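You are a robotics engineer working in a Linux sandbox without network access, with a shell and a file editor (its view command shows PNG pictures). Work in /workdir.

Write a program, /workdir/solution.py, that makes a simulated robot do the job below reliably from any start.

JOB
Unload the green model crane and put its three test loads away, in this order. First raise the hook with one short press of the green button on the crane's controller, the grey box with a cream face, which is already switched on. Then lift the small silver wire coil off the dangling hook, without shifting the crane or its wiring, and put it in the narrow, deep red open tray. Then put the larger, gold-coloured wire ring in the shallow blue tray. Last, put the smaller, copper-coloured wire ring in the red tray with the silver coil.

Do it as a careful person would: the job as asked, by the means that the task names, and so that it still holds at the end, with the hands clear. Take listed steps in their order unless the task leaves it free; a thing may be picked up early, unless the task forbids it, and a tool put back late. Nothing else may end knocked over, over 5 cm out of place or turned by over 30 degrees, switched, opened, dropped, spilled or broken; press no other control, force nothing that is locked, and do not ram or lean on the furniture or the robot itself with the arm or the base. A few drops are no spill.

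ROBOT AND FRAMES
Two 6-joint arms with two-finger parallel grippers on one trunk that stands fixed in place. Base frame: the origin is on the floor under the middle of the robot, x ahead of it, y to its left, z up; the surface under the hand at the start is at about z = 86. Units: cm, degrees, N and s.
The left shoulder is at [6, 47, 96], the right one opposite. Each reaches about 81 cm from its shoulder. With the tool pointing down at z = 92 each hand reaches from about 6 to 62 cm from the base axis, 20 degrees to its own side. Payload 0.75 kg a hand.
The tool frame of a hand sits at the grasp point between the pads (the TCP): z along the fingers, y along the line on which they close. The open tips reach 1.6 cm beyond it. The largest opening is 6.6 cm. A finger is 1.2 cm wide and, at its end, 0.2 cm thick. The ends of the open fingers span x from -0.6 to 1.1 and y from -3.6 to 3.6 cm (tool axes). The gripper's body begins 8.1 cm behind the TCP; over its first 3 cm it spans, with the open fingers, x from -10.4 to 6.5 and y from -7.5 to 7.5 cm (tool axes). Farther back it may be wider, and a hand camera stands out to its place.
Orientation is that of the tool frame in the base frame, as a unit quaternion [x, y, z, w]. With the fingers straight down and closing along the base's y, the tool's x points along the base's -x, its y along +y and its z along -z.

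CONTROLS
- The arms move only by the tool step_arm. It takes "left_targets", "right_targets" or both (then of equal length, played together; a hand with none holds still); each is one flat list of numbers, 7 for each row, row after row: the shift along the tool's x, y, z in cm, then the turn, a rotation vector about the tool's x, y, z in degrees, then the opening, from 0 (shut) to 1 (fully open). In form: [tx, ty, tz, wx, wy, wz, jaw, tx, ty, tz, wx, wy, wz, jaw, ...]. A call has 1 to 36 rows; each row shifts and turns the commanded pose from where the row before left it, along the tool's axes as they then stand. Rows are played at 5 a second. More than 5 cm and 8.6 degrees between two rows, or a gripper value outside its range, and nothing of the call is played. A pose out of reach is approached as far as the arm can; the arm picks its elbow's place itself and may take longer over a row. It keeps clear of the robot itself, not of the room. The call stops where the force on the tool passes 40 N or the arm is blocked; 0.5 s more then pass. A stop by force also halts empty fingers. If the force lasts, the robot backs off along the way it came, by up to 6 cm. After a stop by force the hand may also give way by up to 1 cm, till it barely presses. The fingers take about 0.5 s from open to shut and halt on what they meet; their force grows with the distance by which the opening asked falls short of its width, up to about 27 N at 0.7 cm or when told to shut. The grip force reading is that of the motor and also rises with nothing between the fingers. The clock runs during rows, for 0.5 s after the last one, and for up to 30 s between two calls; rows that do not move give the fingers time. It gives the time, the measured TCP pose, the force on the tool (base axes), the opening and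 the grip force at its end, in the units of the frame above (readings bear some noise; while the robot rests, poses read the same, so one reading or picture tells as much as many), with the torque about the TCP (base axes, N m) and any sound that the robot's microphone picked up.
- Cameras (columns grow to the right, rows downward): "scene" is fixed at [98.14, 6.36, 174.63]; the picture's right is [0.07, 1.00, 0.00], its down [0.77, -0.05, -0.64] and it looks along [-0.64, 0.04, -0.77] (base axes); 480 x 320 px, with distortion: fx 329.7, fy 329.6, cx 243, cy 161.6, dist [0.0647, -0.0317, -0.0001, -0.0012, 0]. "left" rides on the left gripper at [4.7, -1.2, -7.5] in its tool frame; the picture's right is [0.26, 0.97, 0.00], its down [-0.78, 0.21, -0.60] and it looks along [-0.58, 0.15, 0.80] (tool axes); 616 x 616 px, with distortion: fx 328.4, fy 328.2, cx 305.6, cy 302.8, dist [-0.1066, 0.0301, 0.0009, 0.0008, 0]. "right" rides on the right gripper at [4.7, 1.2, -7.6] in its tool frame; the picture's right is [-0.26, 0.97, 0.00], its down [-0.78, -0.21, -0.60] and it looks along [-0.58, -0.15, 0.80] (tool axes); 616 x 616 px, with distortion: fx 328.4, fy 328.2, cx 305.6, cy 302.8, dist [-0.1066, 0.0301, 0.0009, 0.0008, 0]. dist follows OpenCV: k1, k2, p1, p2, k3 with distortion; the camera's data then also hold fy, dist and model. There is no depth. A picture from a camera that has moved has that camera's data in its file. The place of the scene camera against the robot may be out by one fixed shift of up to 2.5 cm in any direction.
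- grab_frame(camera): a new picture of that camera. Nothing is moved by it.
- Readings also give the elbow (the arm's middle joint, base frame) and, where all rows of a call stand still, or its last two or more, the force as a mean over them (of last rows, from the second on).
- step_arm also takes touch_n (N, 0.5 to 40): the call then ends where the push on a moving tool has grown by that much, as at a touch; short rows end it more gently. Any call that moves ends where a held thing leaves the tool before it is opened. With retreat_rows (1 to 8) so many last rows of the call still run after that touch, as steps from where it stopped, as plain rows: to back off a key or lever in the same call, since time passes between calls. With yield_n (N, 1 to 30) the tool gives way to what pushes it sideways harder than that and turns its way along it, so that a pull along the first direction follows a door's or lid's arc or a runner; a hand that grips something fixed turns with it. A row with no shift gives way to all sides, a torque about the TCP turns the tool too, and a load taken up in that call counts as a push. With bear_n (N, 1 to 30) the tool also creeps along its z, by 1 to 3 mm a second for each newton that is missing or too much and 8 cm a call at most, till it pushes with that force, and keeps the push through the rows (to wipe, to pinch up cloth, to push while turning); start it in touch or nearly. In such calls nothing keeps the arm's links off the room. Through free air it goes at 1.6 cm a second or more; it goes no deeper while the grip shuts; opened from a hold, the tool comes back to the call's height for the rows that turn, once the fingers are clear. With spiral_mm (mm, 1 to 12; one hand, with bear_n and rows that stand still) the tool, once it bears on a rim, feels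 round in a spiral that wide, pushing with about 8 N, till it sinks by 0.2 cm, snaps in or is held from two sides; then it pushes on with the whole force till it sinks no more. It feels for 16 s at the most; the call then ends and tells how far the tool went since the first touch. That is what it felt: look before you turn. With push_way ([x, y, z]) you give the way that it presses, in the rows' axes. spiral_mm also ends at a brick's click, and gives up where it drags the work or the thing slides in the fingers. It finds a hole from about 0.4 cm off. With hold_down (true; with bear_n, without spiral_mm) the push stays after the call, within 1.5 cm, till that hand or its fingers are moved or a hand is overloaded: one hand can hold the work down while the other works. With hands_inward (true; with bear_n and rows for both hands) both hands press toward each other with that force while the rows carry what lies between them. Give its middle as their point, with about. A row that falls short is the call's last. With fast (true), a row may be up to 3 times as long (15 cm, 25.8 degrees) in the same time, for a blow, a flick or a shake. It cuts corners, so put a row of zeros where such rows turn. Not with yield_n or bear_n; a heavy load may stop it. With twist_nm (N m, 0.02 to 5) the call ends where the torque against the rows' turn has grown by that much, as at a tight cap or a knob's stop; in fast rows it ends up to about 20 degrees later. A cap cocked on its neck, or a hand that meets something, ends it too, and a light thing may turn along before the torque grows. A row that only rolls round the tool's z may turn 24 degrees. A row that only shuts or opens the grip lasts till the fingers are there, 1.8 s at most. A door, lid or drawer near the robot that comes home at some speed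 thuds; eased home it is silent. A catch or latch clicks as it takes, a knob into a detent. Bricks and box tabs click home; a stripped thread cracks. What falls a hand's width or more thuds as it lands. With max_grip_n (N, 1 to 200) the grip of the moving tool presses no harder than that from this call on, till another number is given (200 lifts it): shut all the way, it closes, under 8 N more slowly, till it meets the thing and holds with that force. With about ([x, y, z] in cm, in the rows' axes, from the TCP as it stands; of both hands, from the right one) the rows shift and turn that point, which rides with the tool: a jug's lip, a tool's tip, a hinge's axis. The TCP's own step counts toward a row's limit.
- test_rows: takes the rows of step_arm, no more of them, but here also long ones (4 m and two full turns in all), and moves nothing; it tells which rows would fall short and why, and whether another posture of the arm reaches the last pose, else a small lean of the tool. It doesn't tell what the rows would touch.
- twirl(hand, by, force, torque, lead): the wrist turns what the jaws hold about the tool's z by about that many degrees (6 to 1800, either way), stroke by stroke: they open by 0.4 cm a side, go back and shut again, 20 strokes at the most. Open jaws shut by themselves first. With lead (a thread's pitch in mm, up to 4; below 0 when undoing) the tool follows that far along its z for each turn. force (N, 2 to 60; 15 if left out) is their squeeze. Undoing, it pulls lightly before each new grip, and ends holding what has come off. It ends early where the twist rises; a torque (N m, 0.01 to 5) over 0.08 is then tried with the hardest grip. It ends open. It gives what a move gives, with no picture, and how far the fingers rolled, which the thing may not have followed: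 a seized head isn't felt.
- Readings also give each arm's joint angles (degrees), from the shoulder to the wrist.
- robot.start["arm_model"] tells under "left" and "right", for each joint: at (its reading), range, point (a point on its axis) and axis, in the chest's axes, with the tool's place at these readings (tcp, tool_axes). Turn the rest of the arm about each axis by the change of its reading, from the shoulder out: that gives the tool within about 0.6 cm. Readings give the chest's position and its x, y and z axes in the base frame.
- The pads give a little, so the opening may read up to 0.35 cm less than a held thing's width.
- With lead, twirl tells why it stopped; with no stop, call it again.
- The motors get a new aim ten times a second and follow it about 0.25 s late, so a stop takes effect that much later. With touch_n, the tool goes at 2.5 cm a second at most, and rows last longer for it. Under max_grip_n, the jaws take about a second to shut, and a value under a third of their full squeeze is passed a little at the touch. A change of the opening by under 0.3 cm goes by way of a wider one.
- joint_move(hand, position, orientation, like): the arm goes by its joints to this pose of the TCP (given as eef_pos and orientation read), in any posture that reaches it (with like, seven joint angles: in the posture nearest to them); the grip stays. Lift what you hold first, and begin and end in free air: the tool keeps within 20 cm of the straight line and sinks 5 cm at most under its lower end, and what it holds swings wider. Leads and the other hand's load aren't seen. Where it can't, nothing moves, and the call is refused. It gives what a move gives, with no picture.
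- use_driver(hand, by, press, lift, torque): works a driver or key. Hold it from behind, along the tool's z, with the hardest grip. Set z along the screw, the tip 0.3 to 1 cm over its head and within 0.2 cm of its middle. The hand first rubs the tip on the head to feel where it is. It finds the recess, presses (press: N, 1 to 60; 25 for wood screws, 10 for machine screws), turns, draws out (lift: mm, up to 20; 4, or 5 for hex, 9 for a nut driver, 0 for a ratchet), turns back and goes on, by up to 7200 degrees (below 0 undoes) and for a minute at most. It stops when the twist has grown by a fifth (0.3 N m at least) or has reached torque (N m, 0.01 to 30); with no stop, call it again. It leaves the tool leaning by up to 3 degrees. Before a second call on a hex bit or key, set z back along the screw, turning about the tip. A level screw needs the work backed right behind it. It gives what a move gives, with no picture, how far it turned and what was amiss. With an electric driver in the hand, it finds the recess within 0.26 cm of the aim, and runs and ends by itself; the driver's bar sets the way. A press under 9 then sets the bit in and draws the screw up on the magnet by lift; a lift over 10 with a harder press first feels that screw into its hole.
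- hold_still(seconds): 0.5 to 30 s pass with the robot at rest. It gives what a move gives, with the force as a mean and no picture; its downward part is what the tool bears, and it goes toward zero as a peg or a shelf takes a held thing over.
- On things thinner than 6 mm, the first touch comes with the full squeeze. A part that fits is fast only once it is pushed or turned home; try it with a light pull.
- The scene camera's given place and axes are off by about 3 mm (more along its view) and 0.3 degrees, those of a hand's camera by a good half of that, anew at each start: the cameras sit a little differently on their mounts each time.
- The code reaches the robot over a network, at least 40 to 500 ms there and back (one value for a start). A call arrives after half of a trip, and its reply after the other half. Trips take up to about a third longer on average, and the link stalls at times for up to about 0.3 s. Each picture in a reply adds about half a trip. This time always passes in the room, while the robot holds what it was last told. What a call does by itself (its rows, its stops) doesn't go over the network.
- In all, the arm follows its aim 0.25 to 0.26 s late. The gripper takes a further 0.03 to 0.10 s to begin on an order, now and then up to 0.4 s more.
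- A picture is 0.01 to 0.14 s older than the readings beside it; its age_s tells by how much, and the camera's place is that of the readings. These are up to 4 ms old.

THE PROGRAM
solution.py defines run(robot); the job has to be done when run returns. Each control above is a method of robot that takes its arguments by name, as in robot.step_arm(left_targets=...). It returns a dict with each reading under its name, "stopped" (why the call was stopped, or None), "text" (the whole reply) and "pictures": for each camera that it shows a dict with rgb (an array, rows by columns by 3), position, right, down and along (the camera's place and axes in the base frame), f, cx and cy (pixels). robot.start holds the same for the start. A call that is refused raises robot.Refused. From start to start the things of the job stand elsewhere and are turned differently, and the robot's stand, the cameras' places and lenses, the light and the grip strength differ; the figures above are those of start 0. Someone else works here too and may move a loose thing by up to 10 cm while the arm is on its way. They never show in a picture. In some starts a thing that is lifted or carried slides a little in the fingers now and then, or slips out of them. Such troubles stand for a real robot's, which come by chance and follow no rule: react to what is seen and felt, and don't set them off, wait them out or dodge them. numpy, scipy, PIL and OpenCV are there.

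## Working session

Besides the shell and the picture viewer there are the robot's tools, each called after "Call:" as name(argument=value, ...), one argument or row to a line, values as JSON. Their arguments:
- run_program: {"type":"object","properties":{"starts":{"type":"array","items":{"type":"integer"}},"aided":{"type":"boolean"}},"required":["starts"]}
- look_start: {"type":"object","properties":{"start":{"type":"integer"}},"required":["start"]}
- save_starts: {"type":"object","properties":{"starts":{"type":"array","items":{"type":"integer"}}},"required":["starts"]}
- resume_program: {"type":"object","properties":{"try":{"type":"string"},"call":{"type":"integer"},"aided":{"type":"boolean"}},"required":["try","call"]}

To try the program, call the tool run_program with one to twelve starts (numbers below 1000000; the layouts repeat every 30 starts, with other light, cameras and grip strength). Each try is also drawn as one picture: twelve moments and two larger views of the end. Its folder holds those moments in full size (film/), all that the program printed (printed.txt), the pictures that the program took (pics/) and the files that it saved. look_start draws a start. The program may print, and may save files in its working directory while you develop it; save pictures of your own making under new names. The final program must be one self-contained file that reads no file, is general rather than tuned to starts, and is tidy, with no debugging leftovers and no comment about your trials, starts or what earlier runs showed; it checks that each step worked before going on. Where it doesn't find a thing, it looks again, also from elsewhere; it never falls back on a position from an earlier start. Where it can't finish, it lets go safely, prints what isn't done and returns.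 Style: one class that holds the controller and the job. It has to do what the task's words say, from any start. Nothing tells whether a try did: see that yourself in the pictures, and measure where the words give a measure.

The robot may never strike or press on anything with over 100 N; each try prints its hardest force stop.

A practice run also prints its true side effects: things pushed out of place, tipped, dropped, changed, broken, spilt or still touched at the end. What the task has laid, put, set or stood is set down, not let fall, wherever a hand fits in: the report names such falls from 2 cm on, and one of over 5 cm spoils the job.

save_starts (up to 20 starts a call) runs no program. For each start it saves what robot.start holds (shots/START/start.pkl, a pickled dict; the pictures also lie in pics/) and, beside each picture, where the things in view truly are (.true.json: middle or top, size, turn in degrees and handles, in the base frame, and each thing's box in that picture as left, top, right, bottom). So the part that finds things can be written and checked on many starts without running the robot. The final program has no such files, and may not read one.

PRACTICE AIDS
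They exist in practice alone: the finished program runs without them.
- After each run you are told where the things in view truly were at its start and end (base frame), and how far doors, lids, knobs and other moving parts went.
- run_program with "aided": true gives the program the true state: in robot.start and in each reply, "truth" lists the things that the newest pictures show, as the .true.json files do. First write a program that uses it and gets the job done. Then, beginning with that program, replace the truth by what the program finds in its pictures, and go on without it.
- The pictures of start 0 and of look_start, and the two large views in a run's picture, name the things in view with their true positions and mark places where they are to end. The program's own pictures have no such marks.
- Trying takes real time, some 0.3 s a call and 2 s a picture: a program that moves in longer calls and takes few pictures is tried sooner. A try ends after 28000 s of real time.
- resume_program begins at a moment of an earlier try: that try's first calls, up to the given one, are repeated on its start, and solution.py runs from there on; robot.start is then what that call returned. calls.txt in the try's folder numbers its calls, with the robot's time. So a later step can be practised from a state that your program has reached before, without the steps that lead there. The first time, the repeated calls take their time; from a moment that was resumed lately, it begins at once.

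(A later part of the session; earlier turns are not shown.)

```bash
cd /workdir; cat src/p0_head.py src/p1_arm.py
```

```text
"""Raise the model crane's hook, unhook its coil and put the three wire loads into their trays.

The arms' readings are degrees off, so every picture of a hand camera goes into a bundle
adjustment that maps the bench and learns each arm's error. All things are found in these
pictures, in the frame of that map. Lengths are in cm and angles in degrees; a pose is a pair
(position, rotation matrix) of the tool.
"""
from functools import partial
from itertools import combinations, product
from types import SimpleNamespace

import cv2
import numpy as np
from scipy.ndimage import center_of_mass, find_objects, label, map_coordinates
from scipy.optimize import least_squares
from scipy.sparse import coo_matrix
from scipy.sparse.csgraph import connected_components
from scipy.spatial import ConvexHull, cKDTree
from scipy.spatial.transform import Rotation

BENCH = 86.0                    # the map is laid so that the bench top has this height
UP = np.array([0.0, 0.0, 1.0])
JOINTS = [0, 1, 3, 4, 5, 6]     # the readings that belong to real joints
FULL_OPENING = 6.6
TIP_Z, TIP_FAR, TIP_NEAR = 1.6, -0.17, 0.82     # the fingers' end edge in the tool frame

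# The hand behind the fingers, as boxes in the tool frame: x from, x to, half width, z from, z to.
HAND = np.array([(-3, 3, 7.6, -12, -8.1), (-3.5, 3.5, 3.5, -24, -12),
                 (-10.6, -3, 3.5, -16, -9.5), (2, 6.6, 2.6, -9.5, -6.2)])

# Shapes of the things of the job: trays as (length, width, height), loads by their radius.
TRAYS = {"red": (5.0, 3.4, 2.0), "blue": (6.0, 5.0, 0.8)}
TRAY_WALL, TRAY_FLOOR, TRAY_CORNER = 0.28, 0.4, 0.25
LOADS = {"silver": 1.0, "gold": 1.3, "copper": 1.1}
LOAD_THICKNESS, EYE_RADIUS = 0.3, 0.26
BUTTON_RADIUS, BUTTON_HEIGHT, BLOCK_RADIUS = 0.72, 0.6, 0.36
COIL_BELOW_BLOCK = 2.4          # from the middle of the green hook block to that of the coil
HOOK_SHANK = np.array([(-0.12, -0.62), (-0.17, -0.66), (-0.21, -0.71)])    # (to the opening, up)
GRIP_FORCE = 10

# Where the hands look over the bench from: x, y, z, heading and pitch.
STATIONS = {
    "right": [(30, -24, 104, 0, 88), (24, -20, 103, 35, 90), (28, -9, 104, 50, 85),
              (32, -6, 104, 5, 70), (35, -17, 102, 25, 80), (37, -27, 103, 45, 65)],
    "left": [(30, 38, 107, -10, 85), (28, 24, 104, -50, 85), (37, 20, 104, -15, 72),
             (37, 34, 101, -35, 55), (43, 28, 102, -55, 72)]}


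def rot(vector):
    """Rotation matrix of a rotation vector."""
    return Rotation.from_rotvec(vector, degrees=True).as_matrix()


def rotvec(matrix):
    """Rotation vector of a rotation matrix."""
    return Rotation.from_matrix(matrix).as_rotvec(degrees=True)


def skew(v):
    """Cross product matrices of vectors."""
    return np.cross(np.eye(3), np.asarray(v)[..., None, :])


def level(heading):
    """Horizontal unit vectors for headings."""
    angle = np.radians(heading)
    return np.stack([np.cos(angle), np.sin(angle), 0 * angle], -1)


def heading_of(vector):
    return np.degrees(np.arctan2(vector[1], vector[0]))


def wrap(angle):
    return (angle + 180) % 360 - 180


def aim(heading, pitch):
    """Tool orientation with level jaws, pointing along a heading and pitch degrees down."""
    z = level(heading) * np.cos(np.radians(pitch)) - UP * np.sin(np.radians(pitch))
    y = level(heading + 90)
    return np.stack([np.cross(y, z), y, z], 1)


def box_distance(beyond):
    """Signed distance from a box, given by how far points lie beyond it along each axis."""
    return np.linalg.norm(np.maximum(beyond, 0), axis=-1) + np.minimum(beyond.max(-1), 0)


def blend(a, b, share):
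    """The pose that lies a share of the way from pose a to pose b."""
    return a[0] + share * (b[0] - a[0]), rot(share * rotvec(b[1] @ a[1].T)) @ a[1]


def apart(a, b):
    """Distance and angle between two poses."""
    return np.linalg.norm(b[0] - a[0]), np.linalg.norm(rotvec(b[1] @ a[1].T))


class CraneJob:
    """The controller of both arms, the perception and the steps of the job."""

    def __init__(self, robot):
        self.robot = robot
        self.now = robot.start
        self.left, self.right = self.load_arm("left"), self.load_arm("right")
        self.views = []
        self.matches = {}
        self.cloud = np.zeros((0, 3))
        self.things = {}
        self.held = None
        self.hook_heading = None
        self.coil_hangs = True

    # ---------------------------------------------------------------- kinematics

    def load_arm(self, name):
        """Collect the model, the camera and the control state of one arm."""
        start = self.robot.start
        model, picture = start["arm_model"][name], start["pictures"][name]
        chest = np.array(start["chest position"])
        axes = np.array(model["axis"])[JOINTS]
        arm = SimpleNamespace(
            name=name, zero=np.array(model["at"])[JOINTS], limits=np.array(model["range"])[JOINTS],
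            points=np.array(model["point"])[JOINTS] + chest,
            axes=axes / np.linalg.norm(axes, axis=1)[:, None],
            home=(np.array(model["tcp"]) + chest, rot(rotvec(np.transpose(model["tool_axes"])))),
            lens=np.array([[picture["f"], 0, picture["cx"]],
                           [0, picture["fy"], picture["cy"]], [0, 0, 1]]),
            dist=np.array(picture["dist"], float), opening=FULL_OPENING, learnt=None, masks={})
        position, turn = self.reading(arm)
        camera = rot(rotvec(np.stack([picture[k] for k in ("right", "down", "along")], 1)))
        arm.mount = (turn.T @ (picture["position"] - position), turn.T @ camera)
        rows, columns = picture["rgb"].shape[:2]
        pixels = np.dstack(np.meshgrid(np.arange(columns), np.arange(rows)))
        arm.pixel_rays = self.undistort(arm, pixels).reshape(rows, columns, 3)
        self.forget_command(arm)
        return arm

    def reading(self, arm):
        """The pose that the motors report."""
        return (np.array(self.now[arm.name + "_eef_pos"], float),
                Rotation.from_quat(self.now[arm.name + "_orientation"]).as_matrix())

    def joints(self, arm):
        coarse = np.array(self.now[arm.name + "_joint angles"])[JOINTS]
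        fine = self.inverse(arm, self.reading(arm), coarse)
        return fine if fine is not None and np.abs(fine - coarse).max() < 1 else coarse

    def other(self, arm):
        return self.left if arm is self.right else self.right

    def width(self, arm):
        return self.now[arm.name + "_gripper_width"]

    @staticmethod
    def forward(arm, q):
        """Tool pose, Jacobian, and each joint's place and link rotation at joint angles q."""
        turn, shift, places, links = np.eye(3), np.zeros(3), [], []
        for point, joint in zip(arm.points, rot(arm.axes * (q - arm.zero)[:, None])):
            places.append(turn @ point + shift)
            shift = shift + turn @ (point - joint @ point)
            turn = turn @ joint
            links.append(turn)
        places, links = np.array(places), np.array(links)
        position = turn @ arm.home[0] + shift
        axes = np.einsum("nij,nj->ni", links, arm.axes)
        jacobian = np.vstack([np.radians(np.cross(axes, position - places)).T, axes.T])
        return (position, turn @ arm.home[1]), jacobian, places, links

    def inverse(self, arm, pose, q):
        """Joint angles near q at which the motors report the pose, or None."""
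        for _ in range(30):
            (position, turn), jacobian = self.forward(arm, q)[:2]
            miss = np.r_[pose[0] - position, rotvec(pose[1] @ turn.T)]
            if np.abs(miss).max() < 2e-3:
                return q
            step = np.linalg.solve(jacobian.T @ jacobian + 1e-5 * np.eye(6), jacobian.T @ miss)
            q = np.clip(q + step * min(1, 25 / np.abs(step).max()), *arm.limits.T)
        return None

    def bearing(self, arm, position):
        """Heading from the arm's shoulder to a place."""
        return heading_of(position - arm.points[1])

    @staticmethod
    def wrist(arm, pose):
        return pose[0] - np.linalg.norm(arm.home[0] - arm.points[4]) * pose[1][:, 2]

    def stretch(self, arm, pose):
        """How far a pose lies in the last 5 cm of the reach, where forces read far too high."""
        reach = np.linalg.norm(arm.points[[2, 4]] - arm.points[[1, 2]], axis=1).sum()
        return max(np.linalg.norm(self.wrist(arm, pose) - arm.points[1]) - reach + 5, 0)

    def reaches(self, arm, pose):
        """Whether the pose can be held with a bent elbow and the wrist off its dead point."""
        if self.stretch(arm, pose) > 3.3:
            return False
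        q = arm.zero.copy()
        q[0] += arm.axes[0, 2] * wrap(self.bearing(arm, self.wrist(arm, pose))
                                      - self.bearing(arm, arm.home[0]))
        q[5] = 0
        q = self.inverse(arm, pose, q)
        return q is not None and q[4] > 12 and abs(q[3]) < 100 and abs(q[5]) < 140

    # ---------------------------------------------------------------- error of the readings

    def error_basis(self, arm, q):
        """Pose errors (shift, turn) of one standard deviation from each fault of the arm."""
        (position, _), jacobian, places, links = self.forward(arm, q)
        shift = np.vstack([np.eye(3), np.zeros((3, 3))])
        turns = [np.vstack([np.radians(skew(place - position)), np.eye(3)]) for place in places]
        bends = [0.2 * turn @ link for turn, link in zip(turns[1:], links)]
        return np.hstack([2.0 * jacobian, 0.8 * shift, turns[0], 0.3 * shift @ links[-1]] + bends)

    @staticmethod
    def error_covariance(basis_a, q_a, basis_b, q_b):
        """Covariance of pose errors: the faults above and a small part that varies smoothly."""
        nearness = np.exp(-0.5 * ((q_a[:, None] - q_b[None]) ** 2).sum(2) / 11.0 ** 2)
        return basis_a @ basis_b.T + np.kron(nearness, np.diag(np.repeat([0.05, 0.09], 3) ** 2))

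    def error_at(self, arm, q):
        if arm.learnt is None:
            return np.zeros(6)
        basis, known_q, weights = arm.learnt
        return self.error_covariance(self.error_basis(arm, q), q[None], basis, known_q) @ weights

    def pose(self, arm):
        """Where the tool truly is."""
        position, turn = self.reading(arm)
        error = self.error_at(arm, self.joints(arm))
        return position + error[:3], rot(error[3:]) @ turn

    def joints_for(self, arm, pose, q):
        """Joint angles near q that truly bring the tool to the pose."""
        for _ in range(2):
            error = self.error_at(arm, q)
            q = self.inverse(arm, (pose[0] - error[:3], rot(-error[3:]) @ pose[1]), q)
            if q is None:
                raise RuntimeError(f"the {arm.name} arm cannot reach {pose[0].round(1)}")
        return q

    # ---------------------------------------------------------------- motion

    def forget_command(self, arm):
        """Take the reading as a first guess of the commanded pose, at the start and after a stop."""
        arm.command, arm.way, arm.doubt = self.reading(arm), np.zeros(6), 0.7 ** 2

    def lag(self, arm, q, way):
        """How far friction and weight hold each joint off its command (way: -1, 0 or 1)."""
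        (position, turn), _, places, _ = self.forward(arm, q)
        lever = np.linalg.norm((position - 10 * turn[:, 2] - places[1])[:2])
        sag = np.array([0, 0.025 * lever - 0.635, 0.085, 0, 0.125, 0])
        return sag - way * np.array([0.08, 0.6 + 0.01 * lever, 0.365, 0.1, 0.125, 0.18])

    def play(self, arm, commands, **options):
        """Send commanded poses, one a row; a call that ends early raises InterruptedError."""
        rows = []
        for command in commands:
            start = arm.command
            length, angle = apart(start, command)
            count = int(max(length / 4.9, angle / 8.4)) + 1
            for k in range(count):
                (p, turn), arm.command = arm.command, blend(start, command, (k + 1) / count)
                rows.append(np.r_[turn.T @ (arm.command[0] - p), rotvec(turn.T @ arm.command[1]),
                                  arm.opening / FULL_OPENING])
        for k in range(0, len(rows), 36):
            targets = {arm.name + "_targets": np.ravel(rows[k:k + 36]).tolist()}
            self.now = self.robot.step_arm(**targets, **options)
            if self.now["stopped"] or "out of reach" in self.now["text"]:
                self.forget_command(arm)
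                raise InterruptedError(self.now["stopped"] or "a pose was out of reach")

    def glide(self, arm, *goals, speed=2.2, free=True, again=True):
        """Move through true poses in straight lines, at most speed cm a row.

        Each joint is commanded ahead by its lag. A move in free air ends with the command
        in the middle of the friction's dead band, where the arm does not creep; where the arm
        then rests tells more exactly what the command is. Friction alone can read as a force
        that stops the arm, so after one such stop the move is finished slowly.
        """
        q, start, commands, legs = self.joints(arm), self.pose(arm), [], []
        for leg, goal in enumerate(goals):
            length, angle = apart(start, goal)
            count = int(1.3 * max(length / speed, angle / 6.5)) + 1
            shares = np.arange(1, count + 1) / count
            for share in (shares + (1 - np.cos(np.pi * shares)) / 2) / 2:
                before, q = q, self.joints_for(arm, blend(start, goal, share), q)
                arm.way = np.where(np.abs(q - before) > 0.04, np.sign(q - before), arm.way)
                commands.append(self.forward(arm, q - self.lag(arm, q, arm.way))[0])
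                legs.append((commands[-1][0], leg))
            start = goal
        commands.append(commands[-1])
        if free:
            arm.way = np.zeros(6)
            rest = q - self.lag(arm, q, arm.way)
            commands += [commands[-1], self.forward(arm, rest)[0]]
        arm.doubt += 0.05 ** 2 + (0.006 * apart(arm.command, commands[-1])[0]) ** 2
        try:
            self.play(arm, commands)
        except InterruptedError as trouble:
            if not again or "force" not in str(trouble):
                raise
            leg = min(legs, key=lambda item: np.linalg.norm(item[0] - arm.command[0]))[1]
            self.glide(arm, *goals[leg:], speed=min(speed, 1.0), free=free, again=False)
            return
        if free:
            gain = arm.doubt / (arm.doubt + 0.18 ** 2)
            arm.command = self.forward(arm, rest + gain * np.clip(self.joints(arm) - q, -2, 2))[0]
            arm.doubt *= 1 - gain

    def settle(self, arm, goal, tolerance=0.12, speed=0.6):
        """Move to a pose and correct until the tool is within the tolerance of it."""
        for attempt in range(7):
            distance, angle = apart(self.pose(arm), goal)
            if distance < tolerance * (1 + attempt / 6) and angle < 1.5:
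                return
            self.glide(arm, goal, speed=speed)
        if apart(self.pose(arm), goal)[0] > 4 * tolerance:
            raise InterruptedError(f"the {arm.name} hand did not arrive")

    def set_opening(self, arm, opening, rows=2, **options):
        arm.opening = float(np.clip(opening, 0, FULL_OPENING))
        self.play(arm, [arm.command] * rows, **options)
```

```bash
cd /workdir; cat src/p2_map.py
```

```text
    # ---------------------------------------------------------------- cameras

    @staticmethod
    def undistort(arm, pixels):
        """Rays (x, y, 1) in the camera's frame."""
        flat = cv2.undistortPointsIter(np.asarray(pixels, float).reshape(-1, 1, 2), arm.lens,
                                       arm.dist, None, None, (cv2.TERM_CRITERIA_COUNT, 12, 0))
        return np.c_[flat[:, 0], np.ones(len(flat))]

    @staticmethod
    def project(arm, camera, points):
        """Pixels of points for a camera pose; points behind it fall far outside the picture."""
        local = (np.asarray(points) - camera[0]) @ camera[1]
        x, y = np.moveaxis(local[..., :2] / np.maximum(local[..., 2:], 1e-2), -1, 0)
        k1, k2, p1, p2, k3 = arm.dist
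        r2 = np.minimum(x * x + y * y, 4)
        gain = 1 + r2 * (k1 + r2 * (k2 + r2 * k3))
        bent = np.stack([x * gain + 2 * p1 * x * y + p2 * (r2 + 2 * x * x),
                         y * gain + 2 * p2 * x * y + p1 * (r2 + 2 * y * y)], -1)
        pixels = bent * np.diag(arm.lens)[:2] + arm.lens[:2, 2]
        return np.where(local[..., 2:] > 0.5, pixels, -1e3)

    def pixels(self, view, points):
        return self.project(view.arm, view.camera, points)

    def rays(self, view, pixels):
        """Unit rays in the base frame."""
        rays = self.undistort(view.arm, pixels) @ view.camera[1].T
        return rays / np.linalg.norm(rays, axis=1)[:, None]

    @staticmethod
    def sample(image, pixels):
        """Interpolated values of an image; zero outside of it."""
        return map_coordinates(image, [pixels[..., 1], pixels[..., 0]], output=float, order=1)

    def seen(self, view, points):
        """Which points are in the picture and not behind a hand."""
        return self.sample(view.free, self.pixels(view, points)) > 0.99

    @staticmethod
    def finger_corners(rise, width):
        """Corners of both fingers' cross sections at distances from the tips: (..., 2, 4, 3)."""
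        rise = np.asarray(rise, float)[..., None, None]
        far, near = TIP_FAR - 0.33 * rise, TIP_NEAR + 0.23 * rise
        x = np.where([True, True, False, False], far, near)
        y = width / 2 + np.array([0, 1, 0, 1]) * (0.21 + 0.41 * np.minimum(rise, 5.5))
        return np.stack(np.broadcast_arrays(x, y * np.array([[1], [-1]]), TIP_Z - rise), -1)

    def free_mask(self, arm):
        """The part of a hand camera's picture that neither hand hides."""
        width, rays = round(self.width(arm), 1), arm.pixel_rays
        if width not in arm.masks:
            hidden = np.zeros(rays.shape[:2], bool)
            wedges = self.finger_corners([0, 5.5, 7.5], width)
            for k, side in enumerate((1, -1)):
                root = [(x, side * (width / 2 + y), z) for y in (0.4, 2.8) for x, z in
                        ((1.6, -2.6), (2.9, -4.0), (2.9, -5.0), (1.5, -8.0), (-2.4, -4.4), (-2, -9))]
                for part in (wedges[:, k].reshape(-1, 3), np.array(root)):
                    local = (part - arm.mount[0]) @ arm.mount[1]
                    sides = ConvexHull(local[:, :2] / local[:, 2:]).equations
                    hidden |= (rays @ sides.T < 0).all(2)
            arm.masks[width] = cv2.dilate(hidden.astype(np.uint8), np.ones((7, 7))) == 0
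        return arm.masks[width]

    def other_arm_mask(self, view):
        """The part of a picture in which the other arm cannot show."""
        other = self.other(view.arm)
        position, turn = self.pose(other)
        rays = view.arm.pixel_rays / np.linalg.norm(view.arm.pixel_rays, axis=2)[..., None]
        free = np.ones(rays.shape[:2], bool)
        for back, radius in ((0, 2 + other.opening / 2), (4, 4 + other.opening / 2), (12, 11), (24, 8)):
            middle = (position - back * turn[:, 2] - view.camera[0]) @ view.camera[1]
            free &= rays @ middle < np.sqrt(max(middle @ middle - radius ** 2, 0))
        return free

    def place_view(self, view):
        """Set a view's true tool and camera poses from its reading and its error."""
        position = view.reading[0] + view.error[:3]
        turn = rot(view.error[3:]) @ view.reading[1]
        view.tool = (position, turn)
        view.camera = (position + turn @ view.arm.mount[0], turn @ view.arm.mount[1])

    def look(self, arm):
        """Take a picture, add it to the map and return it as a view with its true pose."""
        rgb = self.robot.grab_frame(camera=arm.name)["pictures"][arm.name]["rgb"]
        q = self.joints(arm)
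        view = SimpleNamespace(arm=arm, q=q, reading=self.reading(arm), width=self.width(arm),
                               basis=self.error_basis(arm, q), error=self.error_at(arm, q))
        self.place_view(view)
        view.free = self.free_mask(arm).astype(np.uint8)
        if self.held and arm is self.right:
            outline = cv2.convexHull(self.project(arm, arm.mount, self.load_points()).astype(np.int32))
            cv2.polylines(cv2.fillConvexPoly(view.free, outline, 0), [outline], True, 0, 20)
        plain = rgb[view.free > 0]
        white = np.median(plain[plain.min(1) >= np.percentile(plain.min(1), 75)], axis=0)
        view.colour = rgb.astype(np.float32) / white.astype(np.float32)
        still = cv2.erode(view.free, np.ones((11, 11))) & self.other_arm_mask(view)
        sift = cv2.SIFT_create(900, contrastThreshold=0.012, enable_precise_upscale=True)
        spots, looks = sift.detectAndCompute(cv2.cvtColor(rgb, cv2.COLOR_RGB2GRAY), still)
        view.spots = self.undistort(arm, [s.pt for s in spots]) if spots else np.zeros((0, 3))
        view.looks = np.sqrt(looks / looks.sum(1)[:, None]) if spots else np.zeros((0, 128))
        self.add_view(view)
        return view

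    # ---------------------------------------------------------------- map

    def add_view(self, view):
        """Match a new view with the most alike ones and adjust the map."""
        def unlikeness(other):
            distance, angle = apart(other.camera, view.camera)
            return distance + angle / 3
        view.number = self.views[-1].number + 1 if self.views else 0
        self.views = [other for other in self.views if unlikeness(other) > 1.5]
        if len(self.views) > 36:
            del self.views[12 + np.argmin([len(other.spots) for other in self.views[12:-6]])]
        for other in sorted(self.views, key=unlikeness)[:9]:
            if min(len(view.spots), len(other.spots)) < 10:
                continue
            gaps = 2 - 2 * view.looks @ other.looks.T
            best, two = gaps.argmin(1), np.partition(gaps, 1, axis=1)
            mine = np.arange(len(best))
            good = (gaps.argmin(0)[best] == mine) & (two[:, 0] < 0.64 * two[:, 1])
            self.matches[view.number, other.number] = (mine[good], best[good])
        earlier = [(other, other.camera) for other in self.views]
        self.views.append(view)
        young = sum(other.arm is view.arm for other in self.views) < 6
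        stages = [(80, (50, 36, 25, 17, 12)), (20, (8, 5, 3, 2)), (5, (3, 2)), (1.5, (1, 1))]
        for gate, scales in stages if young else stages[2:]:
            self.adjust(gate, scales)
        self.carry_things(earlier)

    def carry_things(self, earlier):
        """Shift the things found so far as an adjustment has shifted the views nearest to them."""
        for name, place in self.things.items():
            point = place if name == "block" else np.r_[place[:2], BENCH]
            nearest = sorted(earlier, key=lambda item: np.linalg.norm(item[1][0] - point))[:4]
            point = np.mean([view.camera[0] + view.camera[1] @ turn.T @ (point - position)
                             for view, (position, turn) in nearest], axis=0)
            self.things[name] = point if name == "block" else np.r_[point[:2], place[2]]

    def tracks(self, gate):
        """Chain the matches that agree with the poses within gate pixels into bench points.

        Returns for each observation its view, its point and its ray, and the points.
        """
        index = {view.number: k for k, view in enumerate(self.views)}
        first = np.r_[0, np.cumsum([len(view.spots) for view in self.views])]
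        owner = np.repeat(np.arange(len(self.views)), np.diff(first))
        places = np.array([view.camera[0] for view in self.views])
        rays = np.vstack([view.spots @ view.camera[1].T for view in self.views])
        rays /= np.linalg.norm(rays, axis=1)[:, None]
        links = [np.c_[first[index[a]] + i, first[index[b]] + j]
                 for (a, b), (i, j) in self.matches.items() if a in index and b in index]
        a, b = np.vstack(links + [np.zeros((0, 2), int)]).T
        normal = np.cross(places[owner[a]] - places[owner[b]], rays[a] + rays[b])
        miss = np.abs((normal * (rays[a] - rays[b])).sum(1)) / np.linalg.norm(normal, axis=1)
        keep = miss * self.right.lens[0, 0] < gate
        graph = coo_matrix((np.ones(keep.sum()), (a[keep], b[keep])), (len(rays),) * 2)
        count, point = connected_components(graph, directed=False)
        across = np.eye(3) - rays[:, :, None] * rays[:, None, :]
        matrix, side = np.zeros((count, 3, 3)), np.zeros((count, 3))
        np.add.at(matrix, point, across)
        np.add.at(side, point, np.einsum("nij,nj->ni", across, places[owner]))
        points = np.linalg.solve(matrix + 1e-9 * np.eye(3), side[..., None])[..., 0]
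        sound = np.linalg.eigvalsh(matrix)[:, 0] > 5e-4
        depth = ((points[point] - places[owner]) * rays).sum(1)
        sound[point[(depth < 5) | (depth > 300)]] = False
        use = sound[point]
        spots = np.vstack([view.spots for view in self.views])
        return owner[use], (np.cumsum(sound) - 1)[point[use]], spots[use, :2], points[sound]

    @staticmethod
    def on_bench(points, sure):
        """Which of the sure points lie in the plane of the bench top."""
        near = np.flatnonzero(sure & (np.abs(points[:, 2] - BENCH) < 3))
        chosen = np.zeros(len(points), bool)
        if len(near) < 12:
            return chosen
        ground = np.c_[points[near, :2] - points[near, :2].mean(0), np.ones(len(near))]
        trios = np.random.default_rng(0).integers(len(near), size=(1500, 3))
        planes = (np.linalg.pinv(ground[trios]) @ points[near, 2][trios][..., None])[..., 0]
        planes = np.vstack([[0, 0, BENCH], planes[np.hypot(planes[:, 0], planes[:, 1]) < 0.06]])
        heights = points[near, 2] - planes @ ground.T
        support = np.exp(-(heights / 0.1) ** 2).sum(1) - 0.5 * (heights < -0.25).sum(1)
        chosen[near[np.abs(heights[support.argmax()]) < 0.14]] = True
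        return chosen

    def error_prior(self):
        """Inverse covariance of all views' errors; the two arms are independent."""
        basis, q = np.vstack([v.basis for v in self.views]), np.array([v.q for v in self.views])
        right = np.repeat([view.arm is self.right for view in self.views], 6)
        covariance = self.error_covariance(basis, q, basis, q) * (right[:, None] == right)
        noise = np.tile(np.repeat([0.02, 0.05], 3), len(q)) ** 2
        return np.linalg.inv(covariance + np.diag(noise)), basis, q, right

    def adjust(self, gate, scales):
        """Bundle adjustment of the views' errors and the points, with a shrinking outlier scale."""
        owner, point, spots, points = self.tracks(gate)
        if len(points) < 10:
            return
        prior, basis, q, right = self.error_prior()
        focal, views, count = self.right.lens[0, 0], self.views, len(points)
        for scale in scales:
            places, turns = (np.array([view.camera[k] for view in views])[owner] for k in (0, 1))
            tools = np.array([view.tool[0] for view in views])[owner]
            local = np.einsum("nji,nj->ni", turns, points[point] - places)
            depth = np.maximum(local[:, 2:], 1)
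            miss = focal * (local[:, :2] / depth - spots)
            weight = (1 + (miss ** 2).sum(1) / scale ** 2) ** -2 / max(0.5, scale / 3) ** 2
            lens = np.concatenate([np.tile(np.eye(2), (len(miss), 1, 1)),
                                   -(local[:, :2] / depth)[..., None]], 2)
            by_point = (focal / depth)[..., None] * lens @ turns.transpose(0, 2, 1)
            by_view = np.concatenate([-by_point, np.radians(by_point @ skew(points[point] - tools))], 2)
            both = np.concatenate([by_point, by_view, miss[..., None]], 2)
            normal = weight[:, None, None] * both.transpose(0, 2, 1) @ both
            point_sums, view_sums = np.zeros((count, 3, 10)), np.zeros((len(views), 6, 10))
            mixed = np.zeros((count, len(views), 6, 3))
            np.add.at(point_sums, point, normal[:, :3])
            np.add.at(view_sums, owner, normal[:, 3:9])
            np.add.at(mixed, (point, owner), normal[:, 3:9, :3])
            stiffness, pull = point_sums[:, :, :3] + 1e-3 * np.eye(3), point_sums[:, :, 9]
            spread = np.linalg.inv(stiffness)
            witnesses = np.bincount(point, (miss ** 2).sum(1) < scale ** 2, count)
            if scale <= 3:
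                flat = self.on_bench(points, (spread[:, 2, 2] < 0.15 ** 2) & (witnesses >= 2))
                stiffness[flat, 2, 2] += 0.06 ** -2
                pull[flat, 2] += 0.06 ** -2 * (points[flat, 2] - BENCH)
            inverse = np.linalg.inv(stiffness)
            mixed = mixed.reshape(count, -1, 3)
            reduced = mixed @ inverse
            system = prior - np.tensordot(reduced, mixed, ([0, 2], [0, 2]))
            for k, sums in enumerate(view_sums):
                system[6 * k:6 * k + 6, 6 * k:6 * k + 6] += sums[:, 3:9]
            errors = np.concatenate([view.error for view in views])
            slope = prior @ errors + view_sums[:, :, 9].ravel() - np.einsum("nij,nj->i", reduced, pull)
            step = -np.linalg.solve(system, slope)
            points = points - np.einsum("nij,nj->ni", inverse, pull + np.einsum("nij,i->nj", mixed, step))
            for view, error in zip(views, (errors + step).reshape(-1, 6)):
                view.error = error
                self.place_view(view)
        weights = prior @ (errors + step)
        for arm, mine in ((self.right, right), (self.left, ~right)):
            if mine.any():
                arm.learnt = (basis[mine], q[mine[::6]], weights[mine])
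        firm = (witnesses >= 3) & (np.trace(spread, axis1=1, axis2=2) < 0.4 ** 2)
        self.cloud = points[firm & (points[:, 2] > BENCH + 0.5)]

    def find_edges(self, arm, camera, ink, points, inward, reach):
        """Look across an outline for the step of ink that rises to its inside.

        Returns the edge's pixels, the inward normals in the picture and the steps' heights.
        """
        pixels = self.project(arm, camera, points)
        normals = self.project(arm, camera, points + 0.01 * inward) - pixels
        normals /= np.linalg.norm(normals, axis=1)[:, None] + 1e-12
        offsets = np.arange(-reach - 1.5, reach + 1.6, 0.25)
        profile = self.sample(ink, pixels[:, None] + offsets[:, None] * normals[:, None])
        steps = profile[:, 12:] - profile[:, :-12]
        best = steps.max(1)
        peak = np.maximum(steps - 0.75 * best[:, None], 0) + 1e-12
        peak *= np.abs(np.arange(steps.shape[1]) - steps.argmax(1)[:, None]) <= 8
        shift = peak @ offsets[6:-6] / peak.sum(1)
        return pixels + shift[:, None] * normals, normals, best

    def calibrate_mount(self, arm):
        """Find the camera's place on the hand from the outline of the open fingertips."""
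        points, inward = [], []
        for side in (1, -1):
            far, near = (np.array([x, FULL_OPENING / 2, TIP_Z]) for x in (TIP_FAR, TIP_NEAR))
            outer, inside = near + [0, 0.21, 0], near + [-0.5, 0.5, -1.2]
            for a, b in ((far, far + [-0.99, 0.28, -3]), (far, near), (outer, outer + [0.45, 0.82, -2])):
                a, b, middle = (np.array([1, side, 1]) * p for p in (a, b, inside))
                normal = np.cross(a - arm.mount[0], b - arm.mount[0])
                points += list(np.linspace(a, b, 12)[2:-2])
                inward += [normal * np.sign(normal @ (middle - a))] * 8
        points, inward = np.array(points), np.array(inward)
        inward /= np.linalg.norm(inward, axis=1)[:, None]
        inks = [1 - view.colour.mean(2) for view in self.views
                if view.arm is arm and view.width > FULL_OPENING - 0.1]
        ink = np.min(inks, axis=0)
        place, turn = arm.mount
        for reach in (18, 8, 3):
            edges, normals, steps = self.find_edges(arm, (place, turn), ink, points, inward, reach)
            use = steps > 0.15

            def misfit(trial):
                miss = ((self.project(arm, (trial, turn), points) - edges) * normals).sum(1)
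                return np.r_[miss[use], (trial - arm.mount[0]) / 0.3]
            place = least_squares(misfit, place, loss="cauchy", f_scale=reach / 6).x
        for view in self.views:
            if view.arm is arm:
                view.error[:3] -= view.tool[1] @ (place - arm.mount[0])
        arm.mount, arm.masks = (place, turn), {}
        for view in self.views:
            self.place_view(view)
            if view.arm is arm and view.width > FULL_OPENING - 0.1:
                view.free = self.free_mask(arm).astype(np.uint8)
        self.adjust(1.5, (1, 1))
```

```bash
cd /workdir; cat src/p3_find.py
```

```text
    # ---------------------------------------------------------------- finding things

    @staticmethod
    def tint(view, name):
        """How strongly each pixel of a view shows a colour."""
        r, g, b = np.moveaxis(cv2.GaussianBlur(view.colour, (0, 0), 0.7), 2, 0)
        if name == "red":
            return (r - g - 2 * np.abs(g - b)) / (r + 0.05)
        if name == "blue":
            return np.minimum(b - r, 4 * (b - g)) / (b + 0.05)
        if name == "green":
            return np.min([g - r, g - (r + b) / 2, g - b + 0.08], axis=0)
        if name == "warm":
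            return (np.minimum(r, g) - b) / (r + 0.1)
        if name == "grey":
            return (np.minimum(r, g) - 0.55 * np.maximum(r, b)) / (r + 0.1)
        return 1 - np.minimum(r, b)

    @staticmethod
    def tray_gap(name, place, points):
        """Signed distance, seen from above, of points from a tray at place (x, y, heading)."""
        axes = level(np.array([place[2], place[2] + 90]))[:, :2]
        beyond = np.abs((points[..., :2] - place[:2]) @ axes.T) - np.array(TRAYS[name][:2]) / 2
        return box_distance(beyond + TRAY_CORNER) - TRAY_CORNER

    def at_heights(self, view, pixels, heights):
        """Where the rays of pixels meet level planes: (heights, pixels, 3)."""
        rays = self.rays(view, pixels)
        depth = (np.reshape(heights, (-1, 1)) - view.camera[0][2]) / np.minimum(rays[:, 2], -1e-3)
        return view.camera[0] + depth[..., None] * rays

    def spot_tray(self, name, view, guess=None):
        """The place (x, y, heading) at which the tray fits a blob's outline best, or None.

        With a guess to confirm, much of the outline may be hidden.
        """
        length, _, height = TRAYS[name]
        tint, inner = self.tint(view, name), cv2.erode(view.free, np.ones((5, 5)), borderValue=0)
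        best, best_agreement = None, 0.75
        for threshold in (0.16, 0.28):
            mask = ((tint > threshold) & (view.free > 0)).astype(np.uint8)
            mask = cv2.morphologyEx(mask, cv2.MORPH_OPEN, np.ones((3, 3)))
            for contour in cv2.findContours(mask, cv2.RETR_EXTERNAL, cv2.CHAIN_APPROX_NONE)[0]:
                pixels, hull = contour[::len(contour) // 120 + 1, 0], cv2.convexHull(contour)
                shown = np.array([inner[row, column] and cv2.pointPolygonTest(hull, (column, row), True) < 2.5
                                  for column, row in pixels.tolist()], bool)
                if len(pixels) < 50 or shown.mean() < (0.7 if guess is None else 0.3):
                    continue
                points = self.at_heights(view, pixels, BENCH + np.linspace(0, height, 9))
                middle, sides, angle = cv2.minAreaRect(points[4, :, :2].astype(np.float32))
                distance = np.linalg.norm(np.r_[middle, BENCH] - view.camera[0])
                if distance > 48 or not 0.75 * length < max(sides) < length + 3 * height + 1.5:
                    continue
                starts = [[*middle, angle + turn] for turn in range(0, 180, 45)]
                for start in starts if guess is None else [guess]:
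                    def misfit(x):
                        gaps = self.tray_gap(name, x[:3], points[:, shown]).min(0) - x[3]
                        return np.r_[gaps, (x - [*start, -0.08]) * [0.1, 0.1, 0.002, 1]]
                    fit = least_squares(misfit, [*start, -0.08], x_scale=[1, 1, 20, 1], loss="cauchy",
                                        f_scale=0.1, max_nfev=25)
                    agreement = np.exp(-(fit.fun[:-4] / (0.07 + distance / 300)) ** 2).mean()
                    near = guess is None or np.linalg.norm(fit.x[:2] - guess[:2]) < 1
                    if agreement > best_agreement and -0.25 < fit.x[3] < 0.12 and near:
                        best, best_agreement = fit.x[:3], agreement
        return best

    def spot_ring(self, name, view, around=None, reach=22.0, ink="dark", floor=0.0):
        """The place (x, y, heading of the eye) of a load that lies flat, or None.

        The search covers a square round a point, on the bench or on a floor above it.
        """
        radius, height = LOADS[name] - 0.17, BENCH + floor + LOAD_THICKNESS / 2
        if around is None:
            around = self.at_heights(view, [view.arm.lens[:2, 2] + [0, -40]], height)[0, 0]
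        image = np.clip(self.tint(view, ink), 0, 0.6)
        steps = np.arange(-reach, reach, 0.08)
        grid = np.dstack([*np.meshgrid(around[0] + steps, around[1] + steps),
                          np.full((len(steps),) * 2, height)])
        plan = cv2.remap(image * view.free, self.pixels(view, grid).astype(np.float32), None,
                         cv2.INTER_LINEAR)
        off_wire = np.hypot(*np.mgrid[-24:25, -24:25]) * 0.08 - radius
        on, off = np.exp(-(off_wire / 0.12) ** 2), np.exp(-((np.abs(off_wire) - 0.5) / 0.12) ** 2)
        response = cv2.filter2D(plan, -1, on / on.sum() - off / off.sum())
        peaks = (response == cv2.dilate(response, np.ones((15, 15)))) & (response > 0.03)
        circle, fits = level(np.arange(0, 360, 5)), []
        for middle in grid[peaks][np.argsort(-response[peaks])[:25]]:
            sizes = radius + np.array([-0.5, 0, 0.5, -0.2, -0.1, 0.1, 0.2])
            points = middle + sizes[:, None, None] * circle
            shown = self.seen(view, points).all(0)
            if shown.mean() < 0.8 or np.linalg.norm(middle - view.camera[0]) > 36:
                continue
            pixels = self.pixels(view, points[:, shown])
            values = self.sample(image, pixels)
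            contrast = np.percentile(values[1] - np.maximum(values[0], values[2]), 40)
            weights = np.maximum(values[1:].mean(1) - values[[0, 2]].mean(), 0)[[0, 2, 3, 4, 5]]
            size_miss = weights @ (sizes[[1, 3, 4, 5, 6]] - radius) / (weights.sum() + 1e-6)
            r, g, b = (self.sample(view.colour[..., k], pixels[1]).mean() for k in range(3))
            colour = "silver" if r - b < 0.08 else "gold" if g - b > 0.52 * (r - b) else "copper"
            if contrast > 0.07 and abs(size_miss) < 0.06 and (colour == name or floor):
                eyes = middle + (radius + 0.4) * circle[:, None] + 0.22 * circle[::6]
                wire = self.sample(self.tint(view, "dark" if name == "silver" else "warm"),
                                   self.pixels(view, eyes))
                eye = 5 * np.percentile(wire, 35, axis=1).argmax()
                fits.append((contrast * shown.mean(), np.array([*middle[:2], eye])))
        return max(fits, key=lambda fit: fit[0], default=(0, None))[1]

    def wire_in_tray(self, name, tray, view):
        """The area that shows a load's colour through a tray's opening, and its middle."""
        place, steps = self.things[tray], np.arange(-4, 4, 0.05)
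        grid = np.dstack([*np.meshgrid(place[0] + steps, place[1] + steps),
                          np.full((len(steps),) * 2, BENCH + TRAYS[tray][2])]).reshape(-1, 3)
        grid = grid[(self.tray_gap(tray, place, grid) < -TRAY_WALL) & self.seen(view, grid)]
        image = self.tint(view, "grey" if name == "silver" else "warm")
        wire = grid[self.sample(image, self.pixels(view, grid)) > 0.09]
        return len(wire) * 0.05 ** 2, wire.mean(0) if len(wire) else None

    def green_blobs(self, view):
        """The compact green blobs of a view, each as its ray and its angular radius."""
        green, blobs = self.tint(view, "green") * view.free, []
        labels = label(green > 0.03)[0]
        for k, box in enumerate(find_objects(labels)):
            patch = green[box] * (labels[box] == k + 1)
            core = np.maximum(patch - 0.5 * patch.max(), 0)
            size = np.sqrt((core > 0).sum() / np.pi)
            pixel = (np.array(center_of_mass(core)) + [box[0].start, box[1].start])[::-1]
            rim = pixel + 1.3 * size * level(np.arange(0, 360, 45))[:, :2]
            if (patch.max() > 0.06 and size > 1.5 and max(patch.shape) < 6 * size
                    and self.sample(view.free, rim).min() > 0.99):
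                blobs.append((self.rays(view, pixel)[0], size / view.arm.lens[0, 0]))
        return blobs

    def green_knobs(self, views, radius):
        """Places of green things of a size that several views agree on, best first."""
        blobs = [(view, *blob) for view in views for blob in self.green_blobs(view)]
        if len(blobs) < 2:
            return []
        owners = np.array([blob[0].number for blob in blobs])
        origins = np.array([blob[0].camera[0] for blob in blobs])
        rays, angles = (np.array([blob[k] for blob in blobs]) for k in (1, 2))
        across = np.eye(3) - rays[:, :, None] * rays[:, None, :]
        found = []
        for pair in combinations(range(len(blobs)), 2):
            use = np.array(pair)
            if owners[pair[0]] == owners[pair[1]] or rays[pair[0]] @ rays[pair[1]] > 0.99:
                continue
            weights = np.ones(len(blobs))
            for _ in range(2):
                matrix = np.einsum("n,nij->ij", weights[use], across[use])
                place = np.linalg.solve(matrix + 1e-9 * np.eye(3), np.einsum(
                    "n,nij,nj->i", weights[use], across[use], origins[use]))
                distance = np.maximum(((place - origins) * rays).sum(1), 1e-3)
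                miss = np.linalg.norm(np.einsum("nij,nj->ni", across, place - origins), axis=1)
                use = np.flatnonzero((miss < 0.08 + 0.006 * distance)
                                     & (np.abs(angles * distance / radius - 1) < 0.35))
                weights = (20 / distance) ** 2
            if len(set(owners[use])) >= min(3, len(views)) and set(pair) <= set(use):
                found.append((weights[use].sum(), place))
        return [place for _, place in sorted(found, key=lambda item: -item[0])]

    def colour_around(self, views, place, radius):
        """The median colour on a level circle."""
        points = place + radius * level(np.arange(0, 360, 20))
        colours = [view.colour[tuple(self.pixels(view, points[self.seen(view, points)]).T[::-1].astype(int))]
                   for view in views]
        return np.median(np.vstack(colours), axis=0)

    def spot_button(self, views):
        """The middle of the top of the green button that stands on a cream face, or None."""
        for place in self.green_knobs(views, BUTTON_RADIUS):
            r, g, b = self.colour_around(views, place - UP * BUTTON_HEIGHT / 2, 1.4)
            if place[2] > BENCH + 2 and g > 0.5 and r > max(g - 0.04, b + 0.02):
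                return place + UP * BUTTON_HEIGHT / 2
        return None

    def spot_block(self, views):
        """The middle of the green hook block, which hangs in free air, or None."""
        for place in self.green_knobs(views, BLOCK_RADIUS):
            if place[2] > BENCH + 4 and np.linalg.norm(place - views[-1].camera[0]) < 70:
                return place
        return None

    def track_block(self, view, rest):
        """Where one view sees the hook block, on the upright plane through its resting place."""
        origin, places = view.camera[0], []
        toward = level(heading_of(rest - origin))
        for ray, angle in self.green_blobs(view):
            distance = (rest - origin) @ toward / max(ray @ toward, 1e-3)
            offset = origin + distance * ray - rest
            if (abs(angle * distance / BLOCK_RADIUS - 1) < 0.4 and np.linalg.norm(offset[:2]) < 2.5
                    and -1.5 < offset[2] < 4.5):
                places.append((np.linalg.norm(offset * [1, 1, 0.3]), rest + offset))
        return min(places, key=lambda item: item[0], default=(0, None))[1]

    def coil_heading(self, views, block):
        """The heading toward which the hook opens, square to the coil; None if no coil hangs there."""
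        inks = [np.minimum(self.tint(view, "dark"), 0.75) for view in views]

        def ink(points):
            """The darkness that nearly all views agree on, which clutter behind can't fake."""
            values = [np.where(self.seen(view, points), self.sample(image, self.pixels(view, points)), 1)
                      for view, image in zip(views, inks)]
            return np.sort(values, axis=0)[:2].mean(0)
        headings = np.arange(0, 180, 3)
        across, up = (level(np.arange(0, 360, 10)) * (LOADS["silver"] - 0.15)).T[:2, :, None]
        ring = block + across * level(headings + 90)[:, None] + (up - COIL_BELOW_BLOCK) * UP
        fit = np.minimum(ink(ring), 0.4).mean(1)
        if fit.max() - np.median(fit) < 0.11:
            return None
        weights = np.maximum(fit - 0.85 * fit.max() - 0.15 * fit.min(), 0)
        heading = heading_of(weights @ level(2 * headings)) / 2
        shank = [ink(block + HOOK_SHANK[:, :1] * level(heading + turn) + HOOK_SHANK[:, 1:] * UP).mean()
                 for turn in (0, 180)]
        return wrap(heading + 180 * np.argmax(shank))
```

```bash
cd /workdir; cat src/p4_plan.py
```

```text
    # ---------------------------------------------------------------- planning

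    def arm_points(self, arm):
        """Points round an arm's fingers, hand and forearm."""
        position, turn = self.pose(arm)
        parts = [self.finger_corners(np.arange(9), arm.opening).reshape(-1, 3)]
        parts += [np.mgrid[x0:x1:6j, -half:half:8j, z0:z1:6j].reshape(3, -1).T
                  for x0, x1, half, z0, z1 in HAND + [-1, 1, 1, -1, 1]]
        elbow, wrist = self.forward(arm, self.joints(arm))[2][[2, 4]]
        forearm = np.linspace(wrist, elbow, 12)[:, None] + 5 * np.vstack([np.eye(3), -np.eye(3)])
        return np.vstack([position + np.vstack(parts) @ turn.T, forearm.reshape(-1, 3)])

    def obstacles(self, arm, but=None):
        """Points on what is in an arm's way: the map's cloud, trays, hoist line and other arm."""
        points = self.cloud
        if len(points):
            points = points[cKDTree(points).query_ball_point(points, 2.0, return_length=True) > 2]
        parts = [self.arm_points(self.other(arm))]
        for name in set(TRAYS) & set(self.things):
            place, (length, width, height) = self.things[name], TRAYS[name]
            points = points[(self.tray_gap(name, place, points) > 1) | (points[:, 2] > BENCH + 3)]
            axes = level(np.array([place[2], place[2] + 90]))
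            corners = np.r_[place[:2], BENCH] + np.array(
                [(1, 1), (1, -1), (-1, -1), (-1, 1)]) * [length / 2, width / 2] @ axes
            rim = np.linspace(corners, np.roll(corners, 1, 0), 16).reshape(-1, 3)
            parts += [rim + share * height * UP for share in (0.1, 0.55, 1) if name != but]
        if "block" in self.things:
            block = self.things["block"]
            points = points[(np.linalg.norm((points - block)[:, :2], axis=1) > 1.4)
                            | (points[:, 2] > block[2] + 2) | (points[:, 2] < block[2] - 6)]
            parts += [block + np.arange(-1, 6, 0.5)[:, None] * UP] * (but != "block")
        return np.vstack([points] + parts)

    def clearance(self, pose, opening, points):
        """The least distance of the hand and its load from the points."""
        local = (points - pose[0]) @ pose[1]
        local = local[np.linalg.norm(local + [0, 0, 9], axis=1) < 20]
        x, y, z = local.T
        y, rise = np.abs(y), np.clip(TIP_Z - z, 0, 9)
        bulge = np.where(rise > 4.2, 0.9, 0)
        beyond = [(np.maximum(TIP_FAR - 0.33 * rise - x, x - TIP_NEAR - 0.23 * rise - bulge),
                   np.maximum(opening / 2 - y, y - opening / 2 - 0.21 - 0.41 * np.minimum(rise, 6.5)),
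                   np.maximum(z - TIP_Z, -8.1 - z))]
        beyond += [(np.maximum(x0 - x, x - x1), y - half, np.maximum(z0 - z, z - z1))
                   for x0, x1, half, z0, z1 in HAND]
        gaps = box_distance(np.moveaxis(beyond, 1, 2)).ravel()
        if self.held:
            gaps = np.r_[gaps, cKDTree(self.load_points()).query(local)[0]]
        return gaps.min(initial=9.0)

    @staticmethod
    def hover(place, turn, distance, under=0.0):
        """The pose from which a place lies a distance ahead, and under the fingers in the picture."""
        return place - turn @ [under, 0, distance], turn

    def route_clearance(self, arm, goals):
        """The least clearance along a route away from its ends, or None if it can't be followed."""
        points, start, q = self.obstacles(arm), self.pose(arm), self.joints(arm)
        ends = [(pose[0], self.clearance(pose, arm.opening, points)) for pose in (start, goals[-1])]
        least = 9.0
        for goal in goals:
            length, angle = apart(start, goal)
            for share in np.linspace(0, 1, int(max(length / 1.5, angle / 8)) + 2)[1:]:
                pose = blend(start, goal, share)
                q = self.inverse(arm, pose, q)
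                if q is None or q[4] < 6:
                    return None
                gap = self.clearance(pose, arm.opening, points)
                excused = min(end_gap + 0.3 * np.linalg.norm(pose[0] - end) for end, end_gap in ends)
                least = min(least, gap if gap < excused - 0.2 else 9.0)
            start = goal
        return least

    def travel(self, arm, goal, speed=3.0):
        """Move to a pose, over or round what is in the way; a load is kept low."""
        start, routes = self.pose(arm), []
        middle = (start[0] + goal[0]) / 2
        bearing = self.bearing(arm, middle)
        detours = sorted(product((0, 2, 4, 8), (0, 5, 10, 16), (False, True)),
                         key=lambda d: d[0] * (4 if self.held else 1) + d[1] + 3 * d[2])
        for lift, back, square in detours:
            turn = aim(bearing, 75) if square else blend(start, goal, 0.5)[1]
            floor = min(start[0][2], goal[0][2]) + lift
            route = [(start[0], start[1]), (middle - back * level(bearing), turn), goal]
            route = [(np.r_[p[:2], max(p[2], floor)], r) for p, r in route]
            route = [pose for pose, needed in zip(
                route, (start[0][2] < floor, back or square, goal[0][2] < floor)) if needed] + [goal]
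            gap = self.route_clearance(arm, route)
            if gap is not None:
                routes.append((gap, route))
                if gap > 2:
                    break
        gap, route = max(routes, key=lambda item: item[0], default=(-1, None))
        if gap < 0.3:
            raise RuntimeError(f"the {arm.name} hand finds no free way")
        self.glide(arm, *route, speed=speed)

    def visit(self, arm, poses):
        """Look from the first of the poses that is within reach and clear; None if there is none."""
        points = self.obstacles(arm)
        for pose in sorted(poses, key=lambda pose: max(self.stretch(arm, pose), 1)):
            if self.clearance(pose, arm.opening, points) > 2 and self.reaches(arm, pose):
                self.travel(arm, pose)
                return self.look(arm)
        return None

    def plan_grasp(self, name, place):
        """The pose and the opening with which the fingers straddle a load that lies flat."""
        arm, points, options = self.right, self.obstacles(self.right), []
        middle = np.r_[place[:2], BENCH]
        bearing = self.bearing(arm, middle)
        for heading, pitch, play in product(range(-120, 121, 8), (90, 78, 66, 54), (1.4, 0.7)):
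            turn, opening = aim(bearing + heading, pitch), 2 * LOADS[name] + play
            tip = np.array([0.33 if pitch == 90 else TIP_NEAR - 0.2, 0, TIP_Z])
            position = middle - turn @ tip
            position[2] = BENCH - (turn @ [TIP_NEAR, 0, TIP_Z])[2]
            eye = abs(wrap(2 * (bearing + heading + 90 - place[2]))) / 2
            if eye < 44:
                continue
            gap = min(self.clearance((position + lift * UP, turn), opening, points) for lift in (0, 2))
            merit = (3 * min(gap, 0.6) + 0.4 * min(gap, 2) + 0.4 * play - abs(eye - 54) / 50
                     - (90 - pitch) / 25 - abs(heading) / 300 - self.stretch(arm, (position, turn)) / 4)
            if gap > 0.08:
                options.append((merit, (position, turn), opening))
        for _, pose, opening in sorted(options, key=lambda option: -option[0]):
            if self.reaches(arm, pose) and self.reaches(arm, (pose[0] + 3.5 * UP, pose[1])):
                return pose, opening
        raise RuntimeError(f"the fingers cannot get at the {name} load")

    def load_points(self):
        """Points on the outline of the held load, in the tool frame."""
        held, circle = self.held, level(np.arange(0, 360, 15))
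        axes = np.array([held.eye, np.cross(held.normal, held.eye), held.normal])
        radius = LOADS[held.name]
        faces = [radius * circle + side * LOAD_THICKNESS / 2 * UP for side in (1, -1)]
        eye = [radius + EYE_RADIUS, 0, 0] + EYE_RADIUS * circle[::2]
        return held.middle + np.vstack(faces + [eye]) @ axes

    def plan_release(self, tray, drop):
        """The pose that holds the load a drop over the tray's floor with most room to the walls.

        A load that is held on edge is tipped, with room left for it to come down flat.
        """
        arm, held, place = self.right, self.held, self.things[tray]
        length, width, height = TRAYS[tray]
        axes, floor = level(np.array([place[2], place[2] + 90])), BENCH + TRAY_FLOOR
        room = np.array([length, width]) / 2 - TRAY_WALL
        bearing, load = self.bearing(arm, np.r_[place[:2], BENCH]), self.load_points()
        fingers = self.finger_corners(np.arange(0, 3.1, 0.25), held.release).reshape(-1, 3)
        on_edge, options = abs(held.normal[1]) > 0.5, []
        for heading, lean, roll in product(range(-120, 121, 6), range(0, 57, 7),
                                           (-20, 0, 20) if on_edge else (0,)):
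            turn = rot(-lean * level(bearing + 90)) @ aim(bearing + heading, 90) @ rot([roll, 0, 0])
            parts, tips, normal = load @ turn.T, fingers @ turn.T, turn @ held.normal
            lift = max(floor + drop - parts[:, 2].min(), floor + 0.15 - tips[:, 2].min())
            slope = np.degrees(np.arccos(abs(normal[2])))
            footprint = [parts, tips[tips[:, 2] + lift < BENCH + height + 0.2]]
            if on_edge:
                foot = parts[parts[:, 2].argmin()]
                footprint.append((parts - foot) @ rot(
                    slope * np.sign(normal[2]) * level(heading_of(normal) - 90)).T + foot)
            span = np.vstack(footprint) @ axes.T
            margin = (room - np.ptp(span, axis=0) / 2).min()
            position = np.r_[place[:2], lift] - (span.min(0) + span.max(0)) / 2 @ axes
            merit = (min(margin, 0.8) - lean / 150 - abs(heading) / 1500
                     - self.stretch(arm, (position, turn)) / 25
                     - (max(slope - 72, 0) / 30 if on_edge else slope / 250))
            if margin > -0.3:
                options.append((merit, margin, (position, turn)))
        points = self.obstacles(arm, but=tray)
        for wanted in (1.8, 0.5):
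            for _, margin, pose in sorted(options, key=lambda option: -option[0]):
                above = (pose[0] + 3 * UP, pose[1])
                if (self.reaches(arm, above) and self.reaches(arm, pose) and min(
                        self.clearance((pose[0] + lift * UP, pose[1]), held.release, points) + extra
                        for lift, extra in ((0, 1.3), (1.5, 0.3), (3, 0))) > wanted):
                    self.note("release", margin, pose[0], rotvec(pose[1] @ aim(bearing, 90).T))
                    return pose
        raise RuntimeError(f"the hand cannot bring the load into the {tray} tray")
```

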